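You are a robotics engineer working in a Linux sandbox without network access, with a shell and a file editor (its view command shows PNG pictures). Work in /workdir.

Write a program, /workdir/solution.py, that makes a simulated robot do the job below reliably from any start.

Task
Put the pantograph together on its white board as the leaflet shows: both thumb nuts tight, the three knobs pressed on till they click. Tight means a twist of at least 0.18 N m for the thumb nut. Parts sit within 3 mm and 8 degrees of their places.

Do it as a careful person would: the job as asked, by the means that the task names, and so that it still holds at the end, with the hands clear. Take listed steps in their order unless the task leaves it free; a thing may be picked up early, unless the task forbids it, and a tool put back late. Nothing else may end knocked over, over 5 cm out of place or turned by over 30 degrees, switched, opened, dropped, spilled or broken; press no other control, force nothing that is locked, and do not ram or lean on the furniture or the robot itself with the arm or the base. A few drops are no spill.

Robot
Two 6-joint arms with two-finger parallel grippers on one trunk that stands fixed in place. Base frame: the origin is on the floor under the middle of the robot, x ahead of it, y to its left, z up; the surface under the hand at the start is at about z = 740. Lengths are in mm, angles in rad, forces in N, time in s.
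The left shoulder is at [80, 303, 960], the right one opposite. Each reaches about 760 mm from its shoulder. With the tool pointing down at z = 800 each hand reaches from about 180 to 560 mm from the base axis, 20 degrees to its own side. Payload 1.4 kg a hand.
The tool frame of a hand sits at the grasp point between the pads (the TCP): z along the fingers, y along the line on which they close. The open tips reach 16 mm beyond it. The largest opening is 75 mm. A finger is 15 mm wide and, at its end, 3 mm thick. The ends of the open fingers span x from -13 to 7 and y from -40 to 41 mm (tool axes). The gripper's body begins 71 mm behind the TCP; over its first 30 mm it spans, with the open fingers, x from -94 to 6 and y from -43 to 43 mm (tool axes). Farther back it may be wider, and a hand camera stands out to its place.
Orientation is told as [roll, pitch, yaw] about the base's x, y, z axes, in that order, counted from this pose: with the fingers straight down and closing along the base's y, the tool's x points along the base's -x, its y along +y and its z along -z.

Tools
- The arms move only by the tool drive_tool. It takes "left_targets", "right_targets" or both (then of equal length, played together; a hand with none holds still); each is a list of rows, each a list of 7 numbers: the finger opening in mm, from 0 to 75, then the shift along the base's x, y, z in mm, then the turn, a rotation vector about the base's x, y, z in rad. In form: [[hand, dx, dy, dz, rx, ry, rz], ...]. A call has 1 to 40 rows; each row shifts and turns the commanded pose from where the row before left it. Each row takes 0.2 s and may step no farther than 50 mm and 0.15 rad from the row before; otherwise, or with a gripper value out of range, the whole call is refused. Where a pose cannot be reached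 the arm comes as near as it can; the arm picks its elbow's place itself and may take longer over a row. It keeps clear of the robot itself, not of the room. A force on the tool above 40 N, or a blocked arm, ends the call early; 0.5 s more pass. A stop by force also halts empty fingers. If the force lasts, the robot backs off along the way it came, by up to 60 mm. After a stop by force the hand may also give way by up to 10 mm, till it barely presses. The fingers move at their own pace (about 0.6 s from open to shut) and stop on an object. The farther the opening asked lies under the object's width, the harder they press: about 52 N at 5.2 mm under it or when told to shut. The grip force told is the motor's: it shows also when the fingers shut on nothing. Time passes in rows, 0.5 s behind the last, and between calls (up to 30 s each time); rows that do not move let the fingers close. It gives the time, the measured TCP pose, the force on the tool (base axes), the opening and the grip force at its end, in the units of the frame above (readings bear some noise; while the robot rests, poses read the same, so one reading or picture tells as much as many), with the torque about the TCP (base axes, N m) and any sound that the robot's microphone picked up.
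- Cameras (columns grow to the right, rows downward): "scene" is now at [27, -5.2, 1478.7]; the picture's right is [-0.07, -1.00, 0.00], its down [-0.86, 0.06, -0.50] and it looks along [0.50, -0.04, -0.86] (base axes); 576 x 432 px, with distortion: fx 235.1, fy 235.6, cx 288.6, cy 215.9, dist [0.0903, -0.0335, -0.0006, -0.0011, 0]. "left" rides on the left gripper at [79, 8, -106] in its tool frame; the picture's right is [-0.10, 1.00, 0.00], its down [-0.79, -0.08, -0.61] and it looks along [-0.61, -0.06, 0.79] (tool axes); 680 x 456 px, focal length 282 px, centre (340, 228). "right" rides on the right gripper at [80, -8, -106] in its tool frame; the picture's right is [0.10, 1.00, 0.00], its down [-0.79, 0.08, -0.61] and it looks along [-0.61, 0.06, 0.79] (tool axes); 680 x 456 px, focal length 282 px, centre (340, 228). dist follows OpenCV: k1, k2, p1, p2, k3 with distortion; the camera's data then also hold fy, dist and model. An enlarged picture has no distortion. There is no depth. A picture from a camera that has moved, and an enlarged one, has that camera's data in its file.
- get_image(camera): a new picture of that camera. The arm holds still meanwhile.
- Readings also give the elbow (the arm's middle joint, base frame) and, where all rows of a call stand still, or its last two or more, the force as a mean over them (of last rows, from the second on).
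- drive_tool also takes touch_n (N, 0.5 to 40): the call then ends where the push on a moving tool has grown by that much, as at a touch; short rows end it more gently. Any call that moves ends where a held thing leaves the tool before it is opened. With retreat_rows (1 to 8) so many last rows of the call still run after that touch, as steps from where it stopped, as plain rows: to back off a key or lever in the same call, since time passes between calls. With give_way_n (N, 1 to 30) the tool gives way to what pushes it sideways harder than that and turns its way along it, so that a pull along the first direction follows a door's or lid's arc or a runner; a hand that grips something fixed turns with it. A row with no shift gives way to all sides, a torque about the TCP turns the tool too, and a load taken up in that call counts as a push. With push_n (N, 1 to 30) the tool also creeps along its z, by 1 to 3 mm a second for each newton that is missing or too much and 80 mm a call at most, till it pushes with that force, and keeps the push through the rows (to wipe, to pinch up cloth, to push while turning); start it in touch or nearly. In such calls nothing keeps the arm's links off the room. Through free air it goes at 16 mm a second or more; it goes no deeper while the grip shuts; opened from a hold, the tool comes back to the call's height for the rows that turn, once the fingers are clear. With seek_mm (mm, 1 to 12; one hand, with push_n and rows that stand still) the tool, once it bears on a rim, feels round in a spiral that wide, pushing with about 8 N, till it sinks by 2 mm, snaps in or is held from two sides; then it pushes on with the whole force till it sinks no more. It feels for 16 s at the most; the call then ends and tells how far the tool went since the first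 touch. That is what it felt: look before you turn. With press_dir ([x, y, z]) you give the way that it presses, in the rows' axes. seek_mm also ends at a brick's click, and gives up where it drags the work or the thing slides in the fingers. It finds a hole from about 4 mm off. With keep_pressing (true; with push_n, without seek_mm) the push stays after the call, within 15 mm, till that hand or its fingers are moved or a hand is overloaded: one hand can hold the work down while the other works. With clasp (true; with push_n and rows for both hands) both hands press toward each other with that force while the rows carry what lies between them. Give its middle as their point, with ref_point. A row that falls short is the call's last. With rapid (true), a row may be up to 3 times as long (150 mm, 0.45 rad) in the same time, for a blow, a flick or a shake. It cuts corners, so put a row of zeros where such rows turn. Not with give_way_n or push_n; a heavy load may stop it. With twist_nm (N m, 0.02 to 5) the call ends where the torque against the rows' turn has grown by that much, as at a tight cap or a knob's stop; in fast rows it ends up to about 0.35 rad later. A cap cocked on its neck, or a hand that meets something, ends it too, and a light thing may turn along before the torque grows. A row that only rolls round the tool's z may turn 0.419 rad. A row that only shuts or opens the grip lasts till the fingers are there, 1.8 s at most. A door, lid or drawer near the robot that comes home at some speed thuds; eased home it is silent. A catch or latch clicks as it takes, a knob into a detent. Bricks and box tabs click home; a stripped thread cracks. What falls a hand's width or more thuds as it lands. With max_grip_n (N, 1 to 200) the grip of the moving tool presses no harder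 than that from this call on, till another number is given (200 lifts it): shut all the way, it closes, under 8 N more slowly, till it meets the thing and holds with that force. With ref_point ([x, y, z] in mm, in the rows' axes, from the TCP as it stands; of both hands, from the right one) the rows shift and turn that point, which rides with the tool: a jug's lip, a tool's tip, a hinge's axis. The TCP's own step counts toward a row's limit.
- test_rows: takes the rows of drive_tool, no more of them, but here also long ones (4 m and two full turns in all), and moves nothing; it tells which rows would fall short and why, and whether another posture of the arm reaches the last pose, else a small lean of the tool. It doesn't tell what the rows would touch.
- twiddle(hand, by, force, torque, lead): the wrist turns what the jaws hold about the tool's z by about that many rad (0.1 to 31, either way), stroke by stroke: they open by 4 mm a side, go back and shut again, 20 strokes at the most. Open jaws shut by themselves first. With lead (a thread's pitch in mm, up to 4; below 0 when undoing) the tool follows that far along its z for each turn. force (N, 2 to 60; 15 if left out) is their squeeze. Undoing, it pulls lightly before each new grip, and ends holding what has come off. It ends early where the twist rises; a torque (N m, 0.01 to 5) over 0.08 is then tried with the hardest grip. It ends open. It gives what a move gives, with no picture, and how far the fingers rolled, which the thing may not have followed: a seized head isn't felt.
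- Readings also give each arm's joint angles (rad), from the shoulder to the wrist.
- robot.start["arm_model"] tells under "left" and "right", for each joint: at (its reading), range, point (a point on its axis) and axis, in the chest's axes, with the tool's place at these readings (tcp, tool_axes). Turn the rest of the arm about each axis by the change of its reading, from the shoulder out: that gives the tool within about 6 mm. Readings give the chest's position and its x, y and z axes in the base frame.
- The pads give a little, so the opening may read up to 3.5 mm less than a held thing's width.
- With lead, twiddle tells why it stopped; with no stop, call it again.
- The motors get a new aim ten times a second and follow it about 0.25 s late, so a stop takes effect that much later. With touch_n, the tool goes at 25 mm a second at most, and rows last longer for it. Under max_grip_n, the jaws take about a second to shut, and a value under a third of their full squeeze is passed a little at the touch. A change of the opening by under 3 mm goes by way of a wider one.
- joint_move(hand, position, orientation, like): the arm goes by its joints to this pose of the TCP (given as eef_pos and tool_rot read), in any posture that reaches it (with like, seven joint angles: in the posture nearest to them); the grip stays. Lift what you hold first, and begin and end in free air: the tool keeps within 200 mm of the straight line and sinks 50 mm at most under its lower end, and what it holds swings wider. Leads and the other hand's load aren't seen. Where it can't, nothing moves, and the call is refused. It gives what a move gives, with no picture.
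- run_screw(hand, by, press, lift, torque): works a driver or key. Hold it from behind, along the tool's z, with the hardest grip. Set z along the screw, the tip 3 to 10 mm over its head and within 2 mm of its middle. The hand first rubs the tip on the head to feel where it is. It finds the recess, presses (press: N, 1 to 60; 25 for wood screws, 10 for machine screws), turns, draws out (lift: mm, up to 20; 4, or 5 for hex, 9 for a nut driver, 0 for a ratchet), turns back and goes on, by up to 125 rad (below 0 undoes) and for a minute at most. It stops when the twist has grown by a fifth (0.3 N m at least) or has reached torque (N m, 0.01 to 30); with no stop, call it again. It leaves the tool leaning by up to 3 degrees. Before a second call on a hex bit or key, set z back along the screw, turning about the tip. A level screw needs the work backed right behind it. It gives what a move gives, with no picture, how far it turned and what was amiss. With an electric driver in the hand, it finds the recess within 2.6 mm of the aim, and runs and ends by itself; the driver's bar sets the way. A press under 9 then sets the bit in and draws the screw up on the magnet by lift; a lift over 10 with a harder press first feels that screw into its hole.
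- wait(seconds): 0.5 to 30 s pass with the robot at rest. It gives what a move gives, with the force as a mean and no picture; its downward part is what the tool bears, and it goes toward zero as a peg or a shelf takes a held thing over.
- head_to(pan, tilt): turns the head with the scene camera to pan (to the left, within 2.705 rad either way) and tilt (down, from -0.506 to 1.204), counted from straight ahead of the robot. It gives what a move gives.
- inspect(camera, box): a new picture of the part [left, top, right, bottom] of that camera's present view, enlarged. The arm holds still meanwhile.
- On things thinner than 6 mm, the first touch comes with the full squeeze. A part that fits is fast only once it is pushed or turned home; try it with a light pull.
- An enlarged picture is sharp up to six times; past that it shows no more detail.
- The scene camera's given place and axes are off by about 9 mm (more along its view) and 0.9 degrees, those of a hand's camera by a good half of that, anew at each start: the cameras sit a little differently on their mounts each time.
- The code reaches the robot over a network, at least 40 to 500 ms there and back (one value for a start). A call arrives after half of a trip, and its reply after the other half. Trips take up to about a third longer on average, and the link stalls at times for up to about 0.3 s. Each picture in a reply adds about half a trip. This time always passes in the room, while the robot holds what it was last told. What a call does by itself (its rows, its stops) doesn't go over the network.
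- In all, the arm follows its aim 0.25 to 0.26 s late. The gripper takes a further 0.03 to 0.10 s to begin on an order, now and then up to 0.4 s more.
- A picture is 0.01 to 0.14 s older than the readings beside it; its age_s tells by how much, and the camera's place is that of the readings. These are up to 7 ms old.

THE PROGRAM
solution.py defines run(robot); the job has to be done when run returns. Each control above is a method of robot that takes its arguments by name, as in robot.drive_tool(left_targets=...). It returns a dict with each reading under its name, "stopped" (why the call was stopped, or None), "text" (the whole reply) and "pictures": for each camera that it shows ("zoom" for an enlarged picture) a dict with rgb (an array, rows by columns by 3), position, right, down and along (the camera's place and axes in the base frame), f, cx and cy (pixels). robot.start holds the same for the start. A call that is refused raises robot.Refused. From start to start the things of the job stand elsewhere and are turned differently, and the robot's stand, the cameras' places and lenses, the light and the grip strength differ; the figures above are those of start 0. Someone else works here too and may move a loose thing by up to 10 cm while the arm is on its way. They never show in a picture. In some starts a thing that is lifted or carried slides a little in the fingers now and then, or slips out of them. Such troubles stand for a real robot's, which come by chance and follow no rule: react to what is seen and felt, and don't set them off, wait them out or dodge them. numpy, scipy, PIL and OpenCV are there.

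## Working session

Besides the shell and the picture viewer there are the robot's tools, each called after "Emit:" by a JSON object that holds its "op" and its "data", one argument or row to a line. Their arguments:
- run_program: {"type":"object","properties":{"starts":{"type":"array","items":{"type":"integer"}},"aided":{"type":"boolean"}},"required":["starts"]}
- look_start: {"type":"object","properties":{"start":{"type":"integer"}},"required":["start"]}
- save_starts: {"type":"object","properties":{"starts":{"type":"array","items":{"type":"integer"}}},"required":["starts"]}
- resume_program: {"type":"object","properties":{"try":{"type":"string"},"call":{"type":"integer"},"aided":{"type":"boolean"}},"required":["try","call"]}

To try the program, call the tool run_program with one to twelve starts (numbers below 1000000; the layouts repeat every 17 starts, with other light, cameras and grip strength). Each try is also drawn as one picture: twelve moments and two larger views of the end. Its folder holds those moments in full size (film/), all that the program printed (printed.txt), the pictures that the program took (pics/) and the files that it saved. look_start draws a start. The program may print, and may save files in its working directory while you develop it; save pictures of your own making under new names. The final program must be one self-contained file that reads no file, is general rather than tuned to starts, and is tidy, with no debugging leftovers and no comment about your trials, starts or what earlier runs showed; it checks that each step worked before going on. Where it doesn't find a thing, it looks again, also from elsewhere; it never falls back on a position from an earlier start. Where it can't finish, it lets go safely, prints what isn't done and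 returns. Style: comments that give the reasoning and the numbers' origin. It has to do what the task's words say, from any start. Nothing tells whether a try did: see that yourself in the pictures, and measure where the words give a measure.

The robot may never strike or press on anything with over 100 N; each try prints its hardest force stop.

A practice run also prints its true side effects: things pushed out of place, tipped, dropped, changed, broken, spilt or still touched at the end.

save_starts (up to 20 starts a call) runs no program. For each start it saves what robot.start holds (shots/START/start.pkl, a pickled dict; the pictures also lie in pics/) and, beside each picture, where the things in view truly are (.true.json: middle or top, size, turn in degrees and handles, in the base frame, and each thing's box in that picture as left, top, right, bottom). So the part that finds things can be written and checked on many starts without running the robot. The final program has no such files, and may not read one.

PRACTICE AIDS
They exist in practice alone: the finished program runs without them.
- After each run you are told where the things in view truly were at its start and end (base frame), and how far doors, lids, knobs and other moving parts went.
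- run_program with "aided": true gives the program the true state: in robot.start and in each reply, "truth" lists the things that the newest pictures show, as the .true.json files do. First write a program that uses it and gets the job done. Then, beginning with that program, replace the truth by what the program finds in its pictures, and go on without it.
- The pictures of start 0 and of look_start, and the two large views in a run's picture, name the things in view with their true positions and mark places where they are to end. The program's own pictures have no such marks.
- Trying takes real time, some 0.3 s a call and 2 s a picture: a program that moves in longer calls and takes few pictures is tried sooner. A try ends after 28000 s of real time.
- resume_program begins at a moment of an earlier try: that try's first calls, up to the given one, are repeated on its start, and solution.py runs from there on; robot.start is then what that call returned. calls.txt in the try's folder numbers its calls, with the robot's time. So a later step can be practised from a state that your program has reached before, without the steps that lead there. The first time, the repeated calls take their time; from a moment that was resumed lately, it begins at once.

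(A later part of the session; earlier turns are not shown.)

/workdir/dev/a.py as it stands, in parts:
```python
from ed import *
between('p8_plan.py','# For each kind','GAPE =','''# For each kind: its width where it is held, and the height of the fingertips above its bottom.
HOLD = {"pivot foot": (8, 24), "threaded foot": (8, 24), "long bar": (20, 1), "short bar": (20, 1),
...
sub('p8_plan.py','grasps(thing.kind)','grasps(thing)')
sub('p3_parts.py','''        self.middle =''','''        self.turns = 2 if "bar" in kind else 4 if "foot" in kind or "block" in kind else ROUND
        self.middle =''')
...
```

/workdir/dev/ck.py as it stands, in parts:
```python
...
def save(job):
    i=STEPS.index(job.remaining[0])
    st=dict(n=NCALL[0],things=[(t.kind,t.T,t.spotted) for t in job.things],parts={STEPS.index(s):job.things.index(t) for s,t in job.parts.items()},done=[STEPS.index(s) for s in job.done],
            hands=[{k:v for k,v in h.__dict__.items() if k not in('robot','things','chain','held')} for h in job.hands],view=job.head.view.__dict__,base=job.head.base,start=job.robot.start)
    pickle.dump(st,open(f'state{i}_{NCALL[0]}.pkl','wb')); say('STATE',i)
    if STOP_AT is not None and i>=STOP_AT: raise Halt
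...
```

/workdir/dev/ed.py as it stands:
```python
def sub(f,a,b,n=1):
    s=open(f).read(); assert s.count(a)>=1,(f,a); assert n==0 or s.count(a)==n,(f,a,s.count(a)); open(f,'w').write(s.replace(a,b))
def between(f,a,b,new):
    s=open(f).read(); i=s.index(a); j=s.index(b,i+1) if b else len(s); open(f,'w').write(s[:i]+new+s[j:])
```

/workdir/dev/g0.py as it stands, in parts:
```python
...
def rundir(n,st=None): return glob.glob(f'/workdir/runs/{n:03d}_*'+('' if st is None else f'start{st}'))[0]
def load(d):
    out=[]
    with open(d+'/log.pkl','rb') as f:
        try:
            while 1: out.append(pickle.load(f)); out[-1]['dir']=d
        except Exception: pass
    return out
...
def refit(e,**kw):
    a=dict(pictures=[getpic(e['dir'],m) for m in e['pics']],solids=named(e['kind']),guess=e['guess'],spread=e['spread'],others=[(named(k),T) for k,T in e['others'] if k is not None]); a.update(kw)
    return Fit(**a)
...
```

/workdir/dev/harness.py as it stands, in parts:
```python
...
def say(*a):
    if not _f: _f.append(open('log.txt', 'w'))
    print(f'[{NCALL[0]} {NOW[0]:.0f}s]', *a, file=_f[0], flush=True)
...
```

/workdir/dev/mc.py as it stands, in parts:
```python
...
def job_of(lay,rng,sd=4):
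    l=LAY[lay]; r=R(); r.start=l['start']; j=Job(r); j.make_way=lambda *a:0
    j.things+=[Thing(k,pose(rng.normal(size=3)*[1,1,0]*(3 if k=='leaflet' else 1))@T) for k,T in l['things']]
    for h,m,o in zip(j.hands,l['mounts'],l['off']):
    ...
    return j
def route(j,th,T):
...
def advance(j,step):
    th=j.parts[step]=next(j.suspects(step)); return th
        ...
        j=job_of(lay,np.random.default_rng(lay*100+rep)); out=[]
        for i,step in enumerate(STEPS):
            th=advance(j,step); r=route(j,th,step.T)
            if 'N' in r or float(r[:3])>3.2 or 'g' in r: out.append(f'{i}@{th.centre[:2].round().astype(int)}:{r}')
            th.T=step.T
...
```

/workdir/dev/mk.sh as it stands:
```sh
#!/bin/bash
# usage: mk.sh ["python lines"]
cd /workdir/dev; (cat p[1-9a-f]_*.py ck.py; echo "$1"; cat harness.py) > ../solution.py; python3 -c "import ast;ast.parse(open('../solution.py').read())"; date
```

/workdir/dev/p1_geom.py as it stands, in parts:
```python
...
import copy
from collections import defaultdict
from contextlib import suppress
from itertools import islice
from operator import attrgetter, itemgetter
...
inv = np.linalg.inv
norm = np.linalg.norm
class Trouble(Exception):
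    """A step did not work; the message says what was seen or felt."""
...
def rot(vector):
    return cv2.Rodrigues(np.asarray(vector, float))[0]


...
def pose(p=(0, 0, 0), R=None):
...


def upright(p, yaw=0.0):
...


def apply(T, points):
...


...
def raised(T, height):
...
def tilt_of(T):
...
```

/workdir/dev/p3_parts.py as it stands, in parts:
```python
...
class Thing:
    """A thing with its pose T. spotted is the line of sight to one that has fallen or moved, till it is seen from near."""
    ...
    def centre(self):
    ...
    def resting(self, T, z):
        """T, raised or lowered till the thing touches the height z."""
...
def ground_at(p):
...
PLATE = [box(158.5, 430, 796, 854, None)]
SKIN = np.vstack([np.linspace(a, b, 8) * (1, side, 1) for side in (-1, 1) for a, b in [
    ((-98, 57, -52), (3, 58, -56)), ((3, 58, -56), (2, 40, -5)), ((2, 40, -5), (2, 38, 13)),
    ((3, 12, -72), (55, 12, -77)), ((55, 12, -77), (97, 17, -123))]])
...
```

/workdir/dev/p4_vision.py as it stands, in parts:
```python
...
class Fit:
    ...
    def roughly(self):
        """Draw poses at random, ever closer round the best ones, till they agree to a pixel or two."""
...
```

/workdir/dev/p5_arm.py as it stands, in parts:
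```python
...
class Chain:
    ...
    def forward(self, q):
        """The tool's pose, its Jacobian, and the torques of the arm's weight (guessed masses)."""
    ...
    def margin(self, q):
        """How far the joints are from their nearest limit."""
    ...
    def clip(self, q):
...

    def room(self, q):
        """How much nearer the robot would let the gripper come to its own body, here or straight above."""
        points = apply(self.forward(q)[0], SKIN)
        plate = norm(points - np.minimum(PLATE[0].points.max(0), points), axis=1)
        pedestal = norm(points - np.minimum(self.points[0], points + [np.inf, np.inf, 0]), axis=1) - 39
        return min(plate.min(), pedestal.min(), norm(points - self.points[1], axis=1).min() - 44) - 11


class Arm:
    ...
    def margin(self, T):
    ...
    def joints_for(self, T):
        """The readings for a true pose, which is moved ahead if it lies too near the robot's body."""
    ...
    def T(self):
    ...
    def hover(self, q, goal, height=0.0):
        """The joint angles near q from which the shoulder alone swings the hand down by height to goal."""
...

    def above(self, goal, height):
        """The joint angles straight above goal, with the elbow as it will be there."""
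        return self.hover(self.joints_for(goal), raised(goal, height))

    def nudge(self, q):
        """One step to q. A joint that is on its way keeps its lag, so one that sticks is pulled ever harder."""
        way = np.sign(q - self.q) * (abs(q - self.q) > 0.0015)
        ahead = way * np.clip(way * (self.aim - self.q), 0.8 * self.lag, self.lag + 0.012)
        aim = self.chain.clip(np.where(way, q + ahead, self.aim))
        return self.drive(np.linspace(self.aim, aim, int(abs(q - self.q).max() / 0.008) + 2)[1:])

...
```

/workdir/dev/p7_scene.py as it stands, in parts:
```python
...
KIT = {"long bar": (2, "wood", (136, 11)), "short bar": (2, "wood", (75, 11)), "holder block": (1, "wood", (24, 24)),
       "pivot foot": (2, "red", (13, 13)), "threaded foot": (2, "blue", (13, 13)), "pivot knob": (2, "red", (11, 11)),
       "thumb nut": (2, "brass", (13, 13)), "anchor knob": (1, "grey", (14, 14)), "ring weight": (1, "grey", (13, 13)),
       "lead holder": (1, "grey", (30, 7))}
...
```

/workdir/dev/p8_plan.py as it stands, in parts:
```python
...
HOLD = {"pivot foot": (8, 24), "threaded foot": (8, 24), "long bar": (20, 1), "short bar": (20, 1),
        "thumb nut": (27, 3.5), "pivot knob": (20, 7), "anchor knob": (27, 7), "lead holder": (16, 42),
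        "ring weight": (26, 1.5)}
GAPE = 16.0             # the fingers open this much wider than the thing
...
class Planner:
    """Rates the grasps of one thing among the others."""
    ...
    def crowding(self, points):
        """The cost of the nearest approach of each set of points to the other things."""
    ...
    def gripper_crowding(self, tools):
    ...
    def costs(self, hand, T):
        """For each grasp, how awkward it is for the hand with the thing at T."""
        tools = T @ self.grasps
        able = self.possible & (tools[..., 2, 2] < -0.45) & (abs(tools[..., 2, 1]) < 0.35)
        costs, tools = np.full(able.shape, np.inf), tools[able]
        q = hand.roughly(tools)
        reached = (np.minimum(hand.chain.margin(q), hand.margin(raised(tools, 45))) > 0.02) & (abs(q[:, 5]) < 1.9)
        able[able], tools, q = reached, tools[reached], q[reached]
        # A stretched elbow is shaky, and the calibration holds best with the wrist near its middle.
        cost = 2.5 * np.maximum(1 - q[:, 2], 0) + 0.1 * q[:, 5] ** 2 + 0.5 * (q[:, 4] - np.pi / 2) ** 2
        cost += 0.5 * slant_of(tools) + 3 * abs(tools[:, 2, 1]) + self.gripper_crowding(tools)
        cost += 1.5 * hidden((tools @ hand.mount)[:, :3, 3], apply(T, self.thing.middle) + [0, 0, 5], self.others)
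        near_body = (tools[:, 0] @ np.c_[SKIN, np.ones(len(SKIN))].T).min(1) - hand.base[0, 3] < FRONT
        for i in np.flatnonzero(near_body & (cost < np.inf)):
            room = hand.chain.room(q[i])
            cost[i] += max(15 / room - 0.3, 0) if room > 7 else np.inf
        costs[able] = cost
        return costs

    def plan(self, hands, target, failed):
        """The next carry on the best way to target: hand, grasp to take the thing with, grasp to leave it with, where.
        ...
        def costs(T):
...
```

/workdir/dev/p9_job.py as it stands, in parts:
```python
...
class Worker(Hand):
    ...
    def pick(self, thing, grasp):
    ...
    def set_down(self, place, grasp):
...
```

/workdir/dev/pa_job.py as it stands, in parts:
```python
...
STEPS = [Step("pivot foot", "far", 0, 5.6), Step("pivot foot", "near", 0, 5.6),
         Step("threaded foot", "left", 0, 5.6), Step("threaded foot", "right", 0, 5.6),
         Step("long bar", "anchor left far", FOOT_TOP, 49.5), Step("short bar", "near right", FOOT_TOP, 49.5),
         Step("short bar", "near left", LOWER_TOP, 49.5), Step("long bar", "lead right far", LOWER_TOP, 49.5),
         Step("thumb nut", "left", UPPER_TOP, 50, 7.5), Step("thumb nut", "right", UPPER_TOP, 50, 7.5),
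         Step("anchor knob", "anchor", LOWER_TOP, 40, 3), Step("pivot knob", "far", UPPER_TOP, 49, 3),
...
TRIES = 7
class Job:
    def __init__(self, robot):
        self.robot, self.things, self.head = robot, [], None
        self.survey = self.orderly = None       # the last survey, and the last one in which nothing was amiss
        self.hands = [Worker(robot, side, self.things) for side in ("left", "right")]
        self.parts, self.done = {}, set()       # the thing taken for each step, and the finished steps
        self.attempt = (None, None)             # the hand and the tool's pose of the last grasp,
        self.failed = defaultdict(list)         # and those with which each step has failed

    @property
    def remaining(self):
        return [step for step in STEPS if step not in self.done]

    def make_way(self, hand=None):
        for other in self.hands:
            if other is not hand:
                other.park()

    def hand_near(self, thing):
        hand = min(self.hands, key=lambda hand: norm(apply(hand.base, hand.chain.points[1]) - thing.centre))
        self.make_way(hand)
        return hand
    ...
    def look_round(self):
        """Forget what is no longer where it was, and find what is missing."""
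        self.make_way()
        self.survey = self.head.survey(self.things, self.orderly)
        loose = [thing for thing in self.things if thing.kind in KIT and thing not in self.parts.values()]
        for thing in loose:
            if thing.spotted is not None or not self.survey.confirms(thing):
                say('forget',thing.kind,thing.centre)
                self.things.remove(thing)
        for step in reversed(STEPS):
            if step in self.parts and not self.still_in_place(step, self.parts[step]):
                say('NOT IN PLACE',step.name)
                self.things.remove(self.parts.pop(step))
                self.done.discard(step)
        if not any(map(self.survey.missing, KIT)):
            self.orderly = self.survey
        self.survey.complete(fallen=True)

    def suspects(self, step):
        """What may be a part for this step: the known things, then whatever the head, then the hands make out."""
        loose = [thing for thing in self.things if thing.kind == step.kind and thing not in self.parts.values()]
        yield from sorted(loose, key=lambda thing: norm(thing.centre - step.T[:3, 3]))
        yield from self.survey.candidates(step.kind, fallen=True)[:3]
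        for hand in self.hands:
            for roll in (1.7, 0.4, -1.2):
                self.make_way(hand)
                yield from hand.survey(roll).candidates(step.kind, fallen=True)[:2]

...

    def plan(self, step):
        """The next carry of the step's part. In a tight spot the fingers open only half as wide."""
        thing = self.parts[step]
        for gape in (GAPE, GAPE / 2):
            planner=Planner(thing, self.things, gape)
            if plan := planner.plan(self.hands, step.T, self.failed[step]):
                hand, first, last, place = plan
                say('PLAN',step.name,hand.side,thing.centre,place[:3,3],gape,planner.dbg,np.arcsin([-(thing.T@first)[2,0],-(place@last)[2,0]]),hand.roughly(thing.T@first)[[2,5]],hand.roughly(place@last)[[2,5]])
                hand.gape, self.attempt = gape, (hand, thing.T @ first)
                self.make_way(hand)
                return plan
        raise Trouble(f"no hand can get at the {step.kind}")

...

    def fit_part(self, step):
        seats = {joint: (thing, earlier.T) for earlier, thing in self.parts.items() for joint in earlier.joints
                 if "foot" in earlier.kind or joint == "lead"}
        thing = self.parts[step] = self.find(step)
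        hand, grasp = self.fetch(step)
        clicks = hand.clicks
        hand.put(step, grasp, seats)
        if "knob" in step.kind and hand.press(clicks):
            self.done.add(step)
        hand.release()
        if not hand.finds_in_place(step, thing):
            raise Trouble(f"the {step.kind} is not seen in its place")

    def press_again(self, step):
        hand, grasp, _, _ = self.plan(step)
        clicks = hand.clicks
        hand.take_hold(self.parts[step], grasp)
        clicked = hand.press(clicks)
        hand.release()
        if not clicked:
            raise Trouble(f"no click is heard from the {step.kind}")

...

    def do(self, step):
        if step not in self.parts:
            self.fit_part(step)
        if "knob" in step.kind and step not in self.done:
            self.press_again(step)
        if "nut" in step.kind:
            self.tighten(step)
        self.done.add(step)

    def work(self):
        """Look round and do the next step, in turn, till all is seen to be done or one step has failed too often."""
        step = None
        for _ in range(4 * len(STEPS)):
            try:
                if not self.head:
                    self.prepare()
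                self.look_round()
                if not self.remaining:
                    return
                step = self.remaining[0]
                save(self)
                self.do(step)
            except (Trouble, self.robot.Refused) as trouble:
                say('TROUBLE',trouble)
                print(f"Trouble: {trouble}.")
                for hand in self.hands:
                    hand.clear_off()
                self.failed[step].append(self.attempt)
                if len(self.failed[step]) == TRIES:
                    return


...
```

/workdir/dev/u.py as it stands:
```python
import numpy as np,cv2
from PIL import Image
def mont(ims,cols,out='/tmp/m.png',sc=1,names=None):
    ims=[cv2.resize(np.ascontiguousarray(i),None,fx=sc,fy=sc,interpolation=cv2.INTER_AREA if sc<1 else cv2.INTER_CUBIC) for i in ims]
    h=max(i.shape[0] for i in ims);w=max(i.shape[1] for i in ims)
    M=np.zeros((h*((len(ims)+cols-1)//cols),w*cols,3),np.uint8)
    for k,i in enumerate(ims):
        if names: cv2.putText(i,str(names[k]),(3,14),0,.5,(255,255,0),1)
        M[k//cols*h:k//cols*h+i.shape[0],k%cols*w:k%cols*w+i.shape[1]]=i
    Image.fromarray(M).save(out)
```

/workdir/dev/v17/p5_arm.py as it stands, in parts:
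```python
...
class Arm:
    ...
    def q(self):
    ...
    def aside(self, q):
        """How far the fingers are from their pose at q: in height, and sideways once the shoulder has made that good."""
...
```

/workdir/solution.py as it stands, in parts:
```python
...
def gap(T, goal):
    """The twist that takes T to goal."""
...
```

```bash
cd /workdir/dev; python3 - <<'E'
from ed import *
sub('p3_parts.py','((3, 58, -56), (2, 40, -5)), ((2, 40, -5), (2, 38, 13)),','((3, 58, -56), (2, 27, -5)), ((2, 27, -5), (2, 23, 13)),')
E
cat > t.py <<'E'
from mc import *
def room2(c,q,zs):
    P=np.vstack([apply(c.forward(q)[0],SKIN)+[0,0,z] for z in zs]); D=norm(P-P.clip(PLATE[0].points.min(0),PLATE[0].points.max(0)),axis=1)-11
    return D.min(),SKIN[D.argmin()%len(SKIN)].round().tolist()
for lay,i in[(8,14),(9,12),(11,2),(3,12)]:
    j=job_of(lay,np.random.default_rng(0),0)
    for step in STEPS[:i]: advance(j,step).T=step.T
    th=advance(j,STEPS[i]); P=Planner(th,j.things); print(lay,i,th.kind,apply(inv(j.hands[1].base),th.centre).round())
    for h in j.hands[1:]:
        tools=th.T@P.grasps; able=P.possible&(tools[...,2,2]<-.45)&(abs(tools[...,2,1])<.35); tools=tools[able]; q=h.roughly(tools)
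        ok=(np.minimum(h.chain.margin(q),h.margin(raised(tools,45)))>.02)&(abs(q[:,5])<1.9)&(P.gripper_crowding(tools)<9); tools,q=tools[ok],q[ok]
        lean=-np.arcsin(tools[:,2,0])
        for zs in([0],[0,20,40],[0,20,40,60,80,100]):
            r=[room2(h.chain,x,zs) for x in q]; k=np.argmax([a for a,b in r]); print('   ',zs[-1],sum(a>7 for a,b in r),round(r[k][0]),r[k][1],round(lean[k],2),round(q[k,5],2))
E
python3 t.py
```

```text
8 14 ring weight [ 199. -542.  745.]
    0 779 108 [61.0, 13.0, -84.0] -0.62 0.08
    40 742 99 [2.0, 23.0, 13.0] -0.62 0.08
    100 742 98 [2.0, 23.0, 13.0] -0.62 0.08
9 12 pivot knob [ 212. -351.  746.]
    0 16 28 [3.0, -45.0, -34.0] -0.66 0.14
    40 16 18 [2.0, -23.0, 13.0] -0.66 0.14
    100 16 18 [2.0, -23.0, 13.0] -0.66 0.14
11 2 threaded foot [ 189. -236.  745.]
    0 69 20 [2.0, -24.0, 10.0] -0.86 0.16
    40 0 6 [2.0, -23.0, 13.0] -0.86 0.16
    100 0 6 [2.0, -23.0, 13.0] -0.86 0.16
3 12 pivot knob [ 233. -361.  748.]
    0 14 17 [3.0, 58.0, -56.0] -0.66 -0.8
    40 14 17 [3.0, 58.0, -56.0] -0.66 -0.8
    100 14 17 [3.0, 58.0, -56.0] -0.66 -0.8
```

```bash
cd /workdir/dev; python3 - <<'E'
from ed import *
between('p5_arm.py','    def room(self, q):','        pedestal =','''    def room(self, q, rise=0):
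        """How much nearer the robot would let the gripper come to its own body, here and up to rise higher."""
        points = apply(self.forward(q)[0], SKIN)
        plate = norm(points - points.clip(PLATE[0].points.min(0) - [0, 0, rise], PLATE[0].points.max(0)), axis=1)
''')
between('p5_arm.py','    def above(self, goal, height):','    def nudge','''    def above(self, goal, height):
        """The joint angles above goal, with the elbow as it will be there."""
        for ahead in range(0, 20, 3):
            q = self.hover(self.joints_for(goal), pose([ahead, 0, height]) @ goal)
            if self.chain.room(q) > 6:
                break
        return q

''')
sub('p8_plan.py','room = hand.chain.room(q[i])','room = min(hand.chain.room(q[i]), hand.chain.room(q[i], 45) + 8)')
between('pa_job.py','    def plan(self, step):','    def fit_part','''    def plan(self, thing, target):
        """The next carry of the thing. In a tight spot the fingers open only half as wide."""
        for gape in (GAPE, GAPE / 2):
            planner=Planner(thing, self.things, gape)
            if plan := planner.plan(self.hands, target, self.failed):
                hand, first, last, place = plan
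                say('PLAN',thing.kind,hand.side,thing.centre,place[:3,3],gape,planner.dbg,np.arcsin([-(thing.T@first)[2,0],-(place@last)[2,0]]),hand.roughly(thing.T@first)[[2,5]],hand.roughly(place@last)[[2,5]])
                hand.gape, self.attempt = gape, (hand, thing.T @ first)
                self.make_way(hand)
                return plan
        raise Trouble(f"no hand can get at the {thing.kind}")

    def fetch(self, thing, target):
        """Pick the thing up, by way of stops if no one grasp does for both ends. Returns hand and grasp."""
        for _ in range(6):
            hand, first, last, place = self.plan(thing, target)
            hand.pick(thing, first)
            if place is target:
                return hand, last
            hand.set_down(place, last)
        raise Trouble(f"the {thing.kind} does not get into a grasp in which it can be fitted")

    def within_reach(self, thing, among, gape=GAPE / 2):
        planner = Planner(thing, among, gape)
        return min(planner.costs(hand, thing.T).min() for hand in self.hands) < np.inf

    def movable(self):
        """The small loose parts that stand within reach."""
        for thing in self.loose:
            if thing.kind in HOLD and thing.turns > 2 and thing.kind != "lead holder" and tilt_of(thing.T) < 0.1:
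                if self.within_reach(thing, self.things):
                    yield thing

    def put_aside(self, thing):
        """Carry a part to a far corner of the board, which the pantograph leaves free."""
        planner = Planner(thing, self.things)
        corner = min((upright([105, y, 0]) for y in (-160, 160, -110, 110)),
                     key=lambda T: planner.crowding(apply(T, thing.points)))
        hand, grasp = self.fetch(thing, corner)
        hand.set_down(corner, grasp)

    def bring_forward(self):
        """Put aside the parts that the pantograph would shut in behind it."""
        for thing in self.movable():
            first = [step.kind for step in STEPS].index(thing.kind)
            if not self.within_reach(thing, self.things[:1] + [Thing(step.kind, step.T) for step in STEPS[:first]], GAPE):
                self.put_aside(thing)

    def uncover(self, thing):
        """Put aside a part that keeps the hands from the thing."""
        for other in self.movable():
            if other is not thing and self.within_reach(thing, [rest for rest in self.things if rest is not other]):
                self.put_aside(other)
                break

''')
sub('pa_job.py','''        hand, grasp = self.fetch(step)
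''','''        if not self.within_reach(thing, self.things):
            self.uncover(thing)
        hand, grasp = self.fetch(thing, step.T)
''')
sub('pa_job.py','hand, grasp, _, _ = self.plan(step)','hand, grasp, _, _ = self.plan(self.parts[step], step.T)')
sub('pa_job.py','''    def do(self, step):
''','''    def do(self, step):
        if not self.done and len(self.failed) < TRIES / 2:
            self.bring_forward()
''')
sub('pa_job.py','''    def make_way(self''','''    @property
    def loose(self):
        return [thing for thing in self.things if thing.kind in KIT and thing not in self.parts.values()]

    def make_way(self''')
sub('pa_job.py','''        loose = [thing for thing in self.things if thing.kind in KIT and thing not in self.parts.values()]
        for thing in loose:''','''        for thing in self.loose:''')
sub('pa_job.py','''        loose = [thing for thing in self.things if thing.kind == step.kind and thing not in self.parts.values()]
        yield from sorted(loose,''','''        known = [thing for thing in self.loose if thing.kind == step.kind]
        yield from sorted(known,''')
sub('pa_job.py','''        self.failed = defaultdict(list)         # and those with which each step has failed
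''','''        self.failed = []                        # and those with which the present step has failed
''')
sub('pa_job.py','''                self.failed[step].append(self.attempt)
                if len(self.failed[step]) == TRIES:
''','''                self.failed.append(self.attempt)
                if len(self.failed) == TRIES:
''')
sub('pa_job.py','''        step = None
''','')
sub('pa_job.py','''                step = self.remaining[0]
                save(self)
                self.do(step)
''','''                save(self)
                self.do(self.remaining[0])
                self.failed = []
''')
sub('p1_geom.py','from collections import defaultdict\n','')
sub('mc.py','''        for i,step in enumerate(STEPS):
            th=advance(j,step); r=''','''        def aside(th):
            out.append(f'ASIDE {th.kind} '+route(j,th,upright([105,-160,0]))); th.T=upright([105,-160,0])
        j.put_aside=aside; j.bring_forward()
        for i,step in enumerate(STEPS):
            th=advance(j,step)
            if not j.within_reach(th,j.things): j.uncover(th)
            r=''')
sub('mc.py','float(r[:3])>3.2','float(r[:3])>4')
E
time (python3 mc.py 0 6 > /tmp/a.txt 2>&1 & python3 mc.py 1 6 > /tmp/b.txt 2>&1; wait); cat /tmp/a.txt /tmp/b.txt | sed 's/  */ /g'
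```

```text
Still running in the background as job /tmp/bash_jobs.1000/8d83fb6e4f0e (pid 6479).
```

```bash
cat /tmp/bash_jobs.1000/8d83fb6e4f0e/stdout
```

```text
1 ASIDE pivot knob 3.0l+0.8+0.8>r+0.5+0.5 7@[-35 388]:4.1l+0.3+0.3>r+0.5+0.5
1 ASIDE pivot knob 2.9l+0.8+0.8>r+0.5+0.5 7@[-34 389]:4.2l+0.2+0.2>r+0.6+0.6
1 ASIDE pivot knob 3.3l+0.8+0.8>r+0.5+0.5 7@[-36 389]:4.4l+0.3+0.3>r+0.6+0.6
1 ASIDE pivot knob 3.2l+0.8+0.8>r+0.5+0.5 7@[-36 390]:4.2l+0.3+0.3>r+0.5+0.5
1 7@[-35 389]:4.1l+0.2+0.2>r+0.5+0.5 11@[171 -40]:5.5l+0.8+0.8>l+0.5+0.5
1 ASIDE pivot knob 3.4l+0.8+0.8>r+0.5+0.5 7@[-35 389]:4.2l+0.3+0.3>r+0.5+0.5
3 12@[-107 -353]:4.7r-0.6-0.6>r+0.2+0.2
3 12@[-105 -352]:4.2r-0.5-0.5>r+0.1+0.1
```

```bash
cd /workdir/dev; python3 - <<'E'
from ed import *
sub('pa_job.py','''    def within_reach(self, thing, among, gape=GAPE / 2):
        planner = Planner(thing, among, gape)
        return min(planner.costs(hand, thing.T).min() for hand in self.hands) < np.inf
''','''    def effort(self, thing, among):
        """The cost of the easiest grasp of the thing among these others; infinite if there is none."""
        planner = Planner(thing, among, GAPE / 2)
        return min(planner.costs(hand, thing.T).min() for hand in self.hands)
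''')
sub('pa_job.py','''                if self.within_reach(thing, self.things):
                    yield''','''                if self.effort(thing, self.things) < np.inf:
                    yield''')
sub('pa_job.py','''            first = [step.kind for step in STEPS].index(thing.kind)
            if not self.within_reach(thing, self.things[:1] + [Thing(step.kind, step.T) for step in STEPS[:first]], GAPE):
''','''            built = [Thing(step.kind, step.T) for step in takewhile(lambda step: step.kind != thing.kind, STEPS)]
            if self.effort(thing, self.things + built) > max(self.effort(thing, self.things) + 1, 3):
''')
sub('pa_job.py','self.within_reach(thing, [rest for rest in self.things if rest is not other]):','self.effort(thing, [rest for rest in self.things if rest is not other]) < np.inf:')
sub('pa_job.py','if not self.within_reach(thing, self.things):','if self.effort(thing, self.things) == np.inf:')
sub('p1_geom.py','import islice','import islice, takewhile')
sub('mc.py','if not j.within_reach(th,j.things)','if j.effort(th,j.things)==np.inf')
E
cat > mc2.py <<'E'
from mc import *
def case(seed):
    rng=np.random.default_rng(seed); lay=int(rng.integers(17)); i=[int(rng.integers(4)),13,int(rng.integers(8,13))][seed%3]
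    j=job_of(lay,rng)
    for step in STEPS[:i]: advance(j,step).T=step.T
    th=advance(j,STEPS[i]); P=Planner(th,j.things); src=th.centre
    while 1:
        s=rng.uniform(); p=src*s+(1-s)*STEPS[i].T[:3,3]+rng.normal(size=3)*35
        R=rot([0,0,rng.uniform(0,6.3)])@rot([0,np.pi if i in range(8,13) and rng.uniform()<.7 else np.pi/2,0])
        T=th.resting(pose(p-R@th.middle,R),ground_at(p))
        if P.crowding(apply(T,th.points))<9 and apply(inv(j.hands[0].told_base),p)[0]>190: break
    th.T=T; return j,th,lay,i
if __name__=='__main__':
  n=[0,0,0]
  for seed in range(int(sys.argv[1]),int(sys.argv[2]),2):
    j,th,lay,i=case(seed); out=[]
    def aside(t): out.append('ASIDE'); t.T=upright([105,160,0])
    j.put_aside=aside; e=j.effort(th,j.things)
    if e==np.inf: j.uncover(th)
    r=route(j,th,STEPS[i].T); n[seed%3]+=1
    if 'N' in r or r.count('>')>3: print(seed,lay,i,th.centre[:2].round(),apply(inv(j.hands[0].told_base),th.centre)[:2].round(),'dir',round(np.degrees(np.arctan2(th.T[1,2],th.T[0,2]))),round(tilt_of(th.T),1),round(e,1),*out,r,flush=True)
  print(n)
E
time (timeout 560 python3 mc2.py 0 120 > /tmp/a.txt 2>&1 & timeout 560 python3 mc2.py 1 120 > /tmp/b.txt 2>&1; wait); cat /tmp/a.txt /tmp/b.txt | sed 's/  */ /g'
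```

```text
18 15 1 [-142. -323.] [ 264. -297.] dir -168 1.6 inf NONE
24 6 1 [-178. -226.] [ 282. -176.] dir -128 1.6 inf NONE
106 9 13 [ -49. -290.] [ 300. -294.] dir -24 1.6 inf NONE
[20, 20, 20]
77 1 11 [160. -38.] [641. -8.] dir 156 1.6 inf NONE
[20, 20, 20]
real	6m4.553s
user	11m20.921s
sys	0m0.875s
```

```bash
cd /workdir/dev; cat > t.py <<'E'
from g0 import *
from collections import defaultdict
D=defaultdict(list)
for d in (rundir(18,2),rundir(18,9),rundir(19,31)):
    L=load(d)
    for e in L:
        if e['what']=='fit' and e['kind'] in('thumb nut','pivot knob','anchor knob','lead holder') and e['by'] in('sight','measure','look_at','target') and e['support']>.5 and len(D[e['kind'],e['by'],d])<4:
            F=refit(e); D[e['kind'],e['by'],d].append(1); D[e['kind'],e['by']].append(np.r_[e['support']*100,F.support*100,abs(gap(e['T'],F.T)[:3])])
for k,v in D.items():
    if len(k)==2: print(k,len(v),np.mean(v,0)[:2],np.min(v,0)[1].round(),np.max(v,0)[2:])
E
python3 t.py; ./mk.sh; tail -c 300 ../solution.py; grep -n "NDROP=" ../solution.py
```

```text
('thumb nut', 'sight') 12 [84.5 84.6] 80.0 [0.6 0.1 0.3]
('thumb nut', 'measure') 9 [95.8 96.7] 95.0 [0.4 0.5 0.3]
('thumb nut', 'look_at') 12 [84.2 84.5] 78.0 [0.2 0.3 0.3]
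('anchor knob', 'sight') 6 [95.7 95.7] 90.0 [0. 0. 0.]
('anchor knob', 'measure') 8 [98.3 98.3] 95.0 [0. 0. 0.]
('anchor knob', 'look_at') 3 [84.7 84.7] 82.0 [0. 0. 0.]
('pivot knob', 'sight') 12 [98.6 98.6] 95.0 [0. 0. 0.]
('pivot knob', 'measure') 12 [89.1 89.1] 81.0 [0. 0. 0.]
('pivot knob', 'look_at') 6 [83.8 83.8] 69.0 [0. 0. 0.]
('lead holder', 'sight') 3 [85. 85.] 84.0 [0. 0. 0.]
('lead holder', 'measure') 10 [79.2 86.6] 81.0 [0.9 1.2 0.3]
('lead holder', 'look_at') 3 [82.6 83. ] 82.0 [0.3 0.3 0.1]
('lead holder', 'target') 5 [81.5 82.9] 77.0 [0.1 0.1 0. ]
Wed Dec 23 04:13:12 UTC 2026
 base=s.told_base, mount=s.mount)
Arm.learn = _l
_run = run
def run(robot):
    t = time.time(); c = time.process_time()
    try: _run(Spy(robot))
    except Exception: say(traceback.format_exc()); print(traceback.format_exc()[-300:])
    say('real', time.time() - t, 'cpu', time.process_time() - c)
1930:NDROP=0; DROPSETS=[(0,1,2,3),(4,5,6,7,8,9,8,9),(10,11,12,13,14)]; CUR=[None]
```

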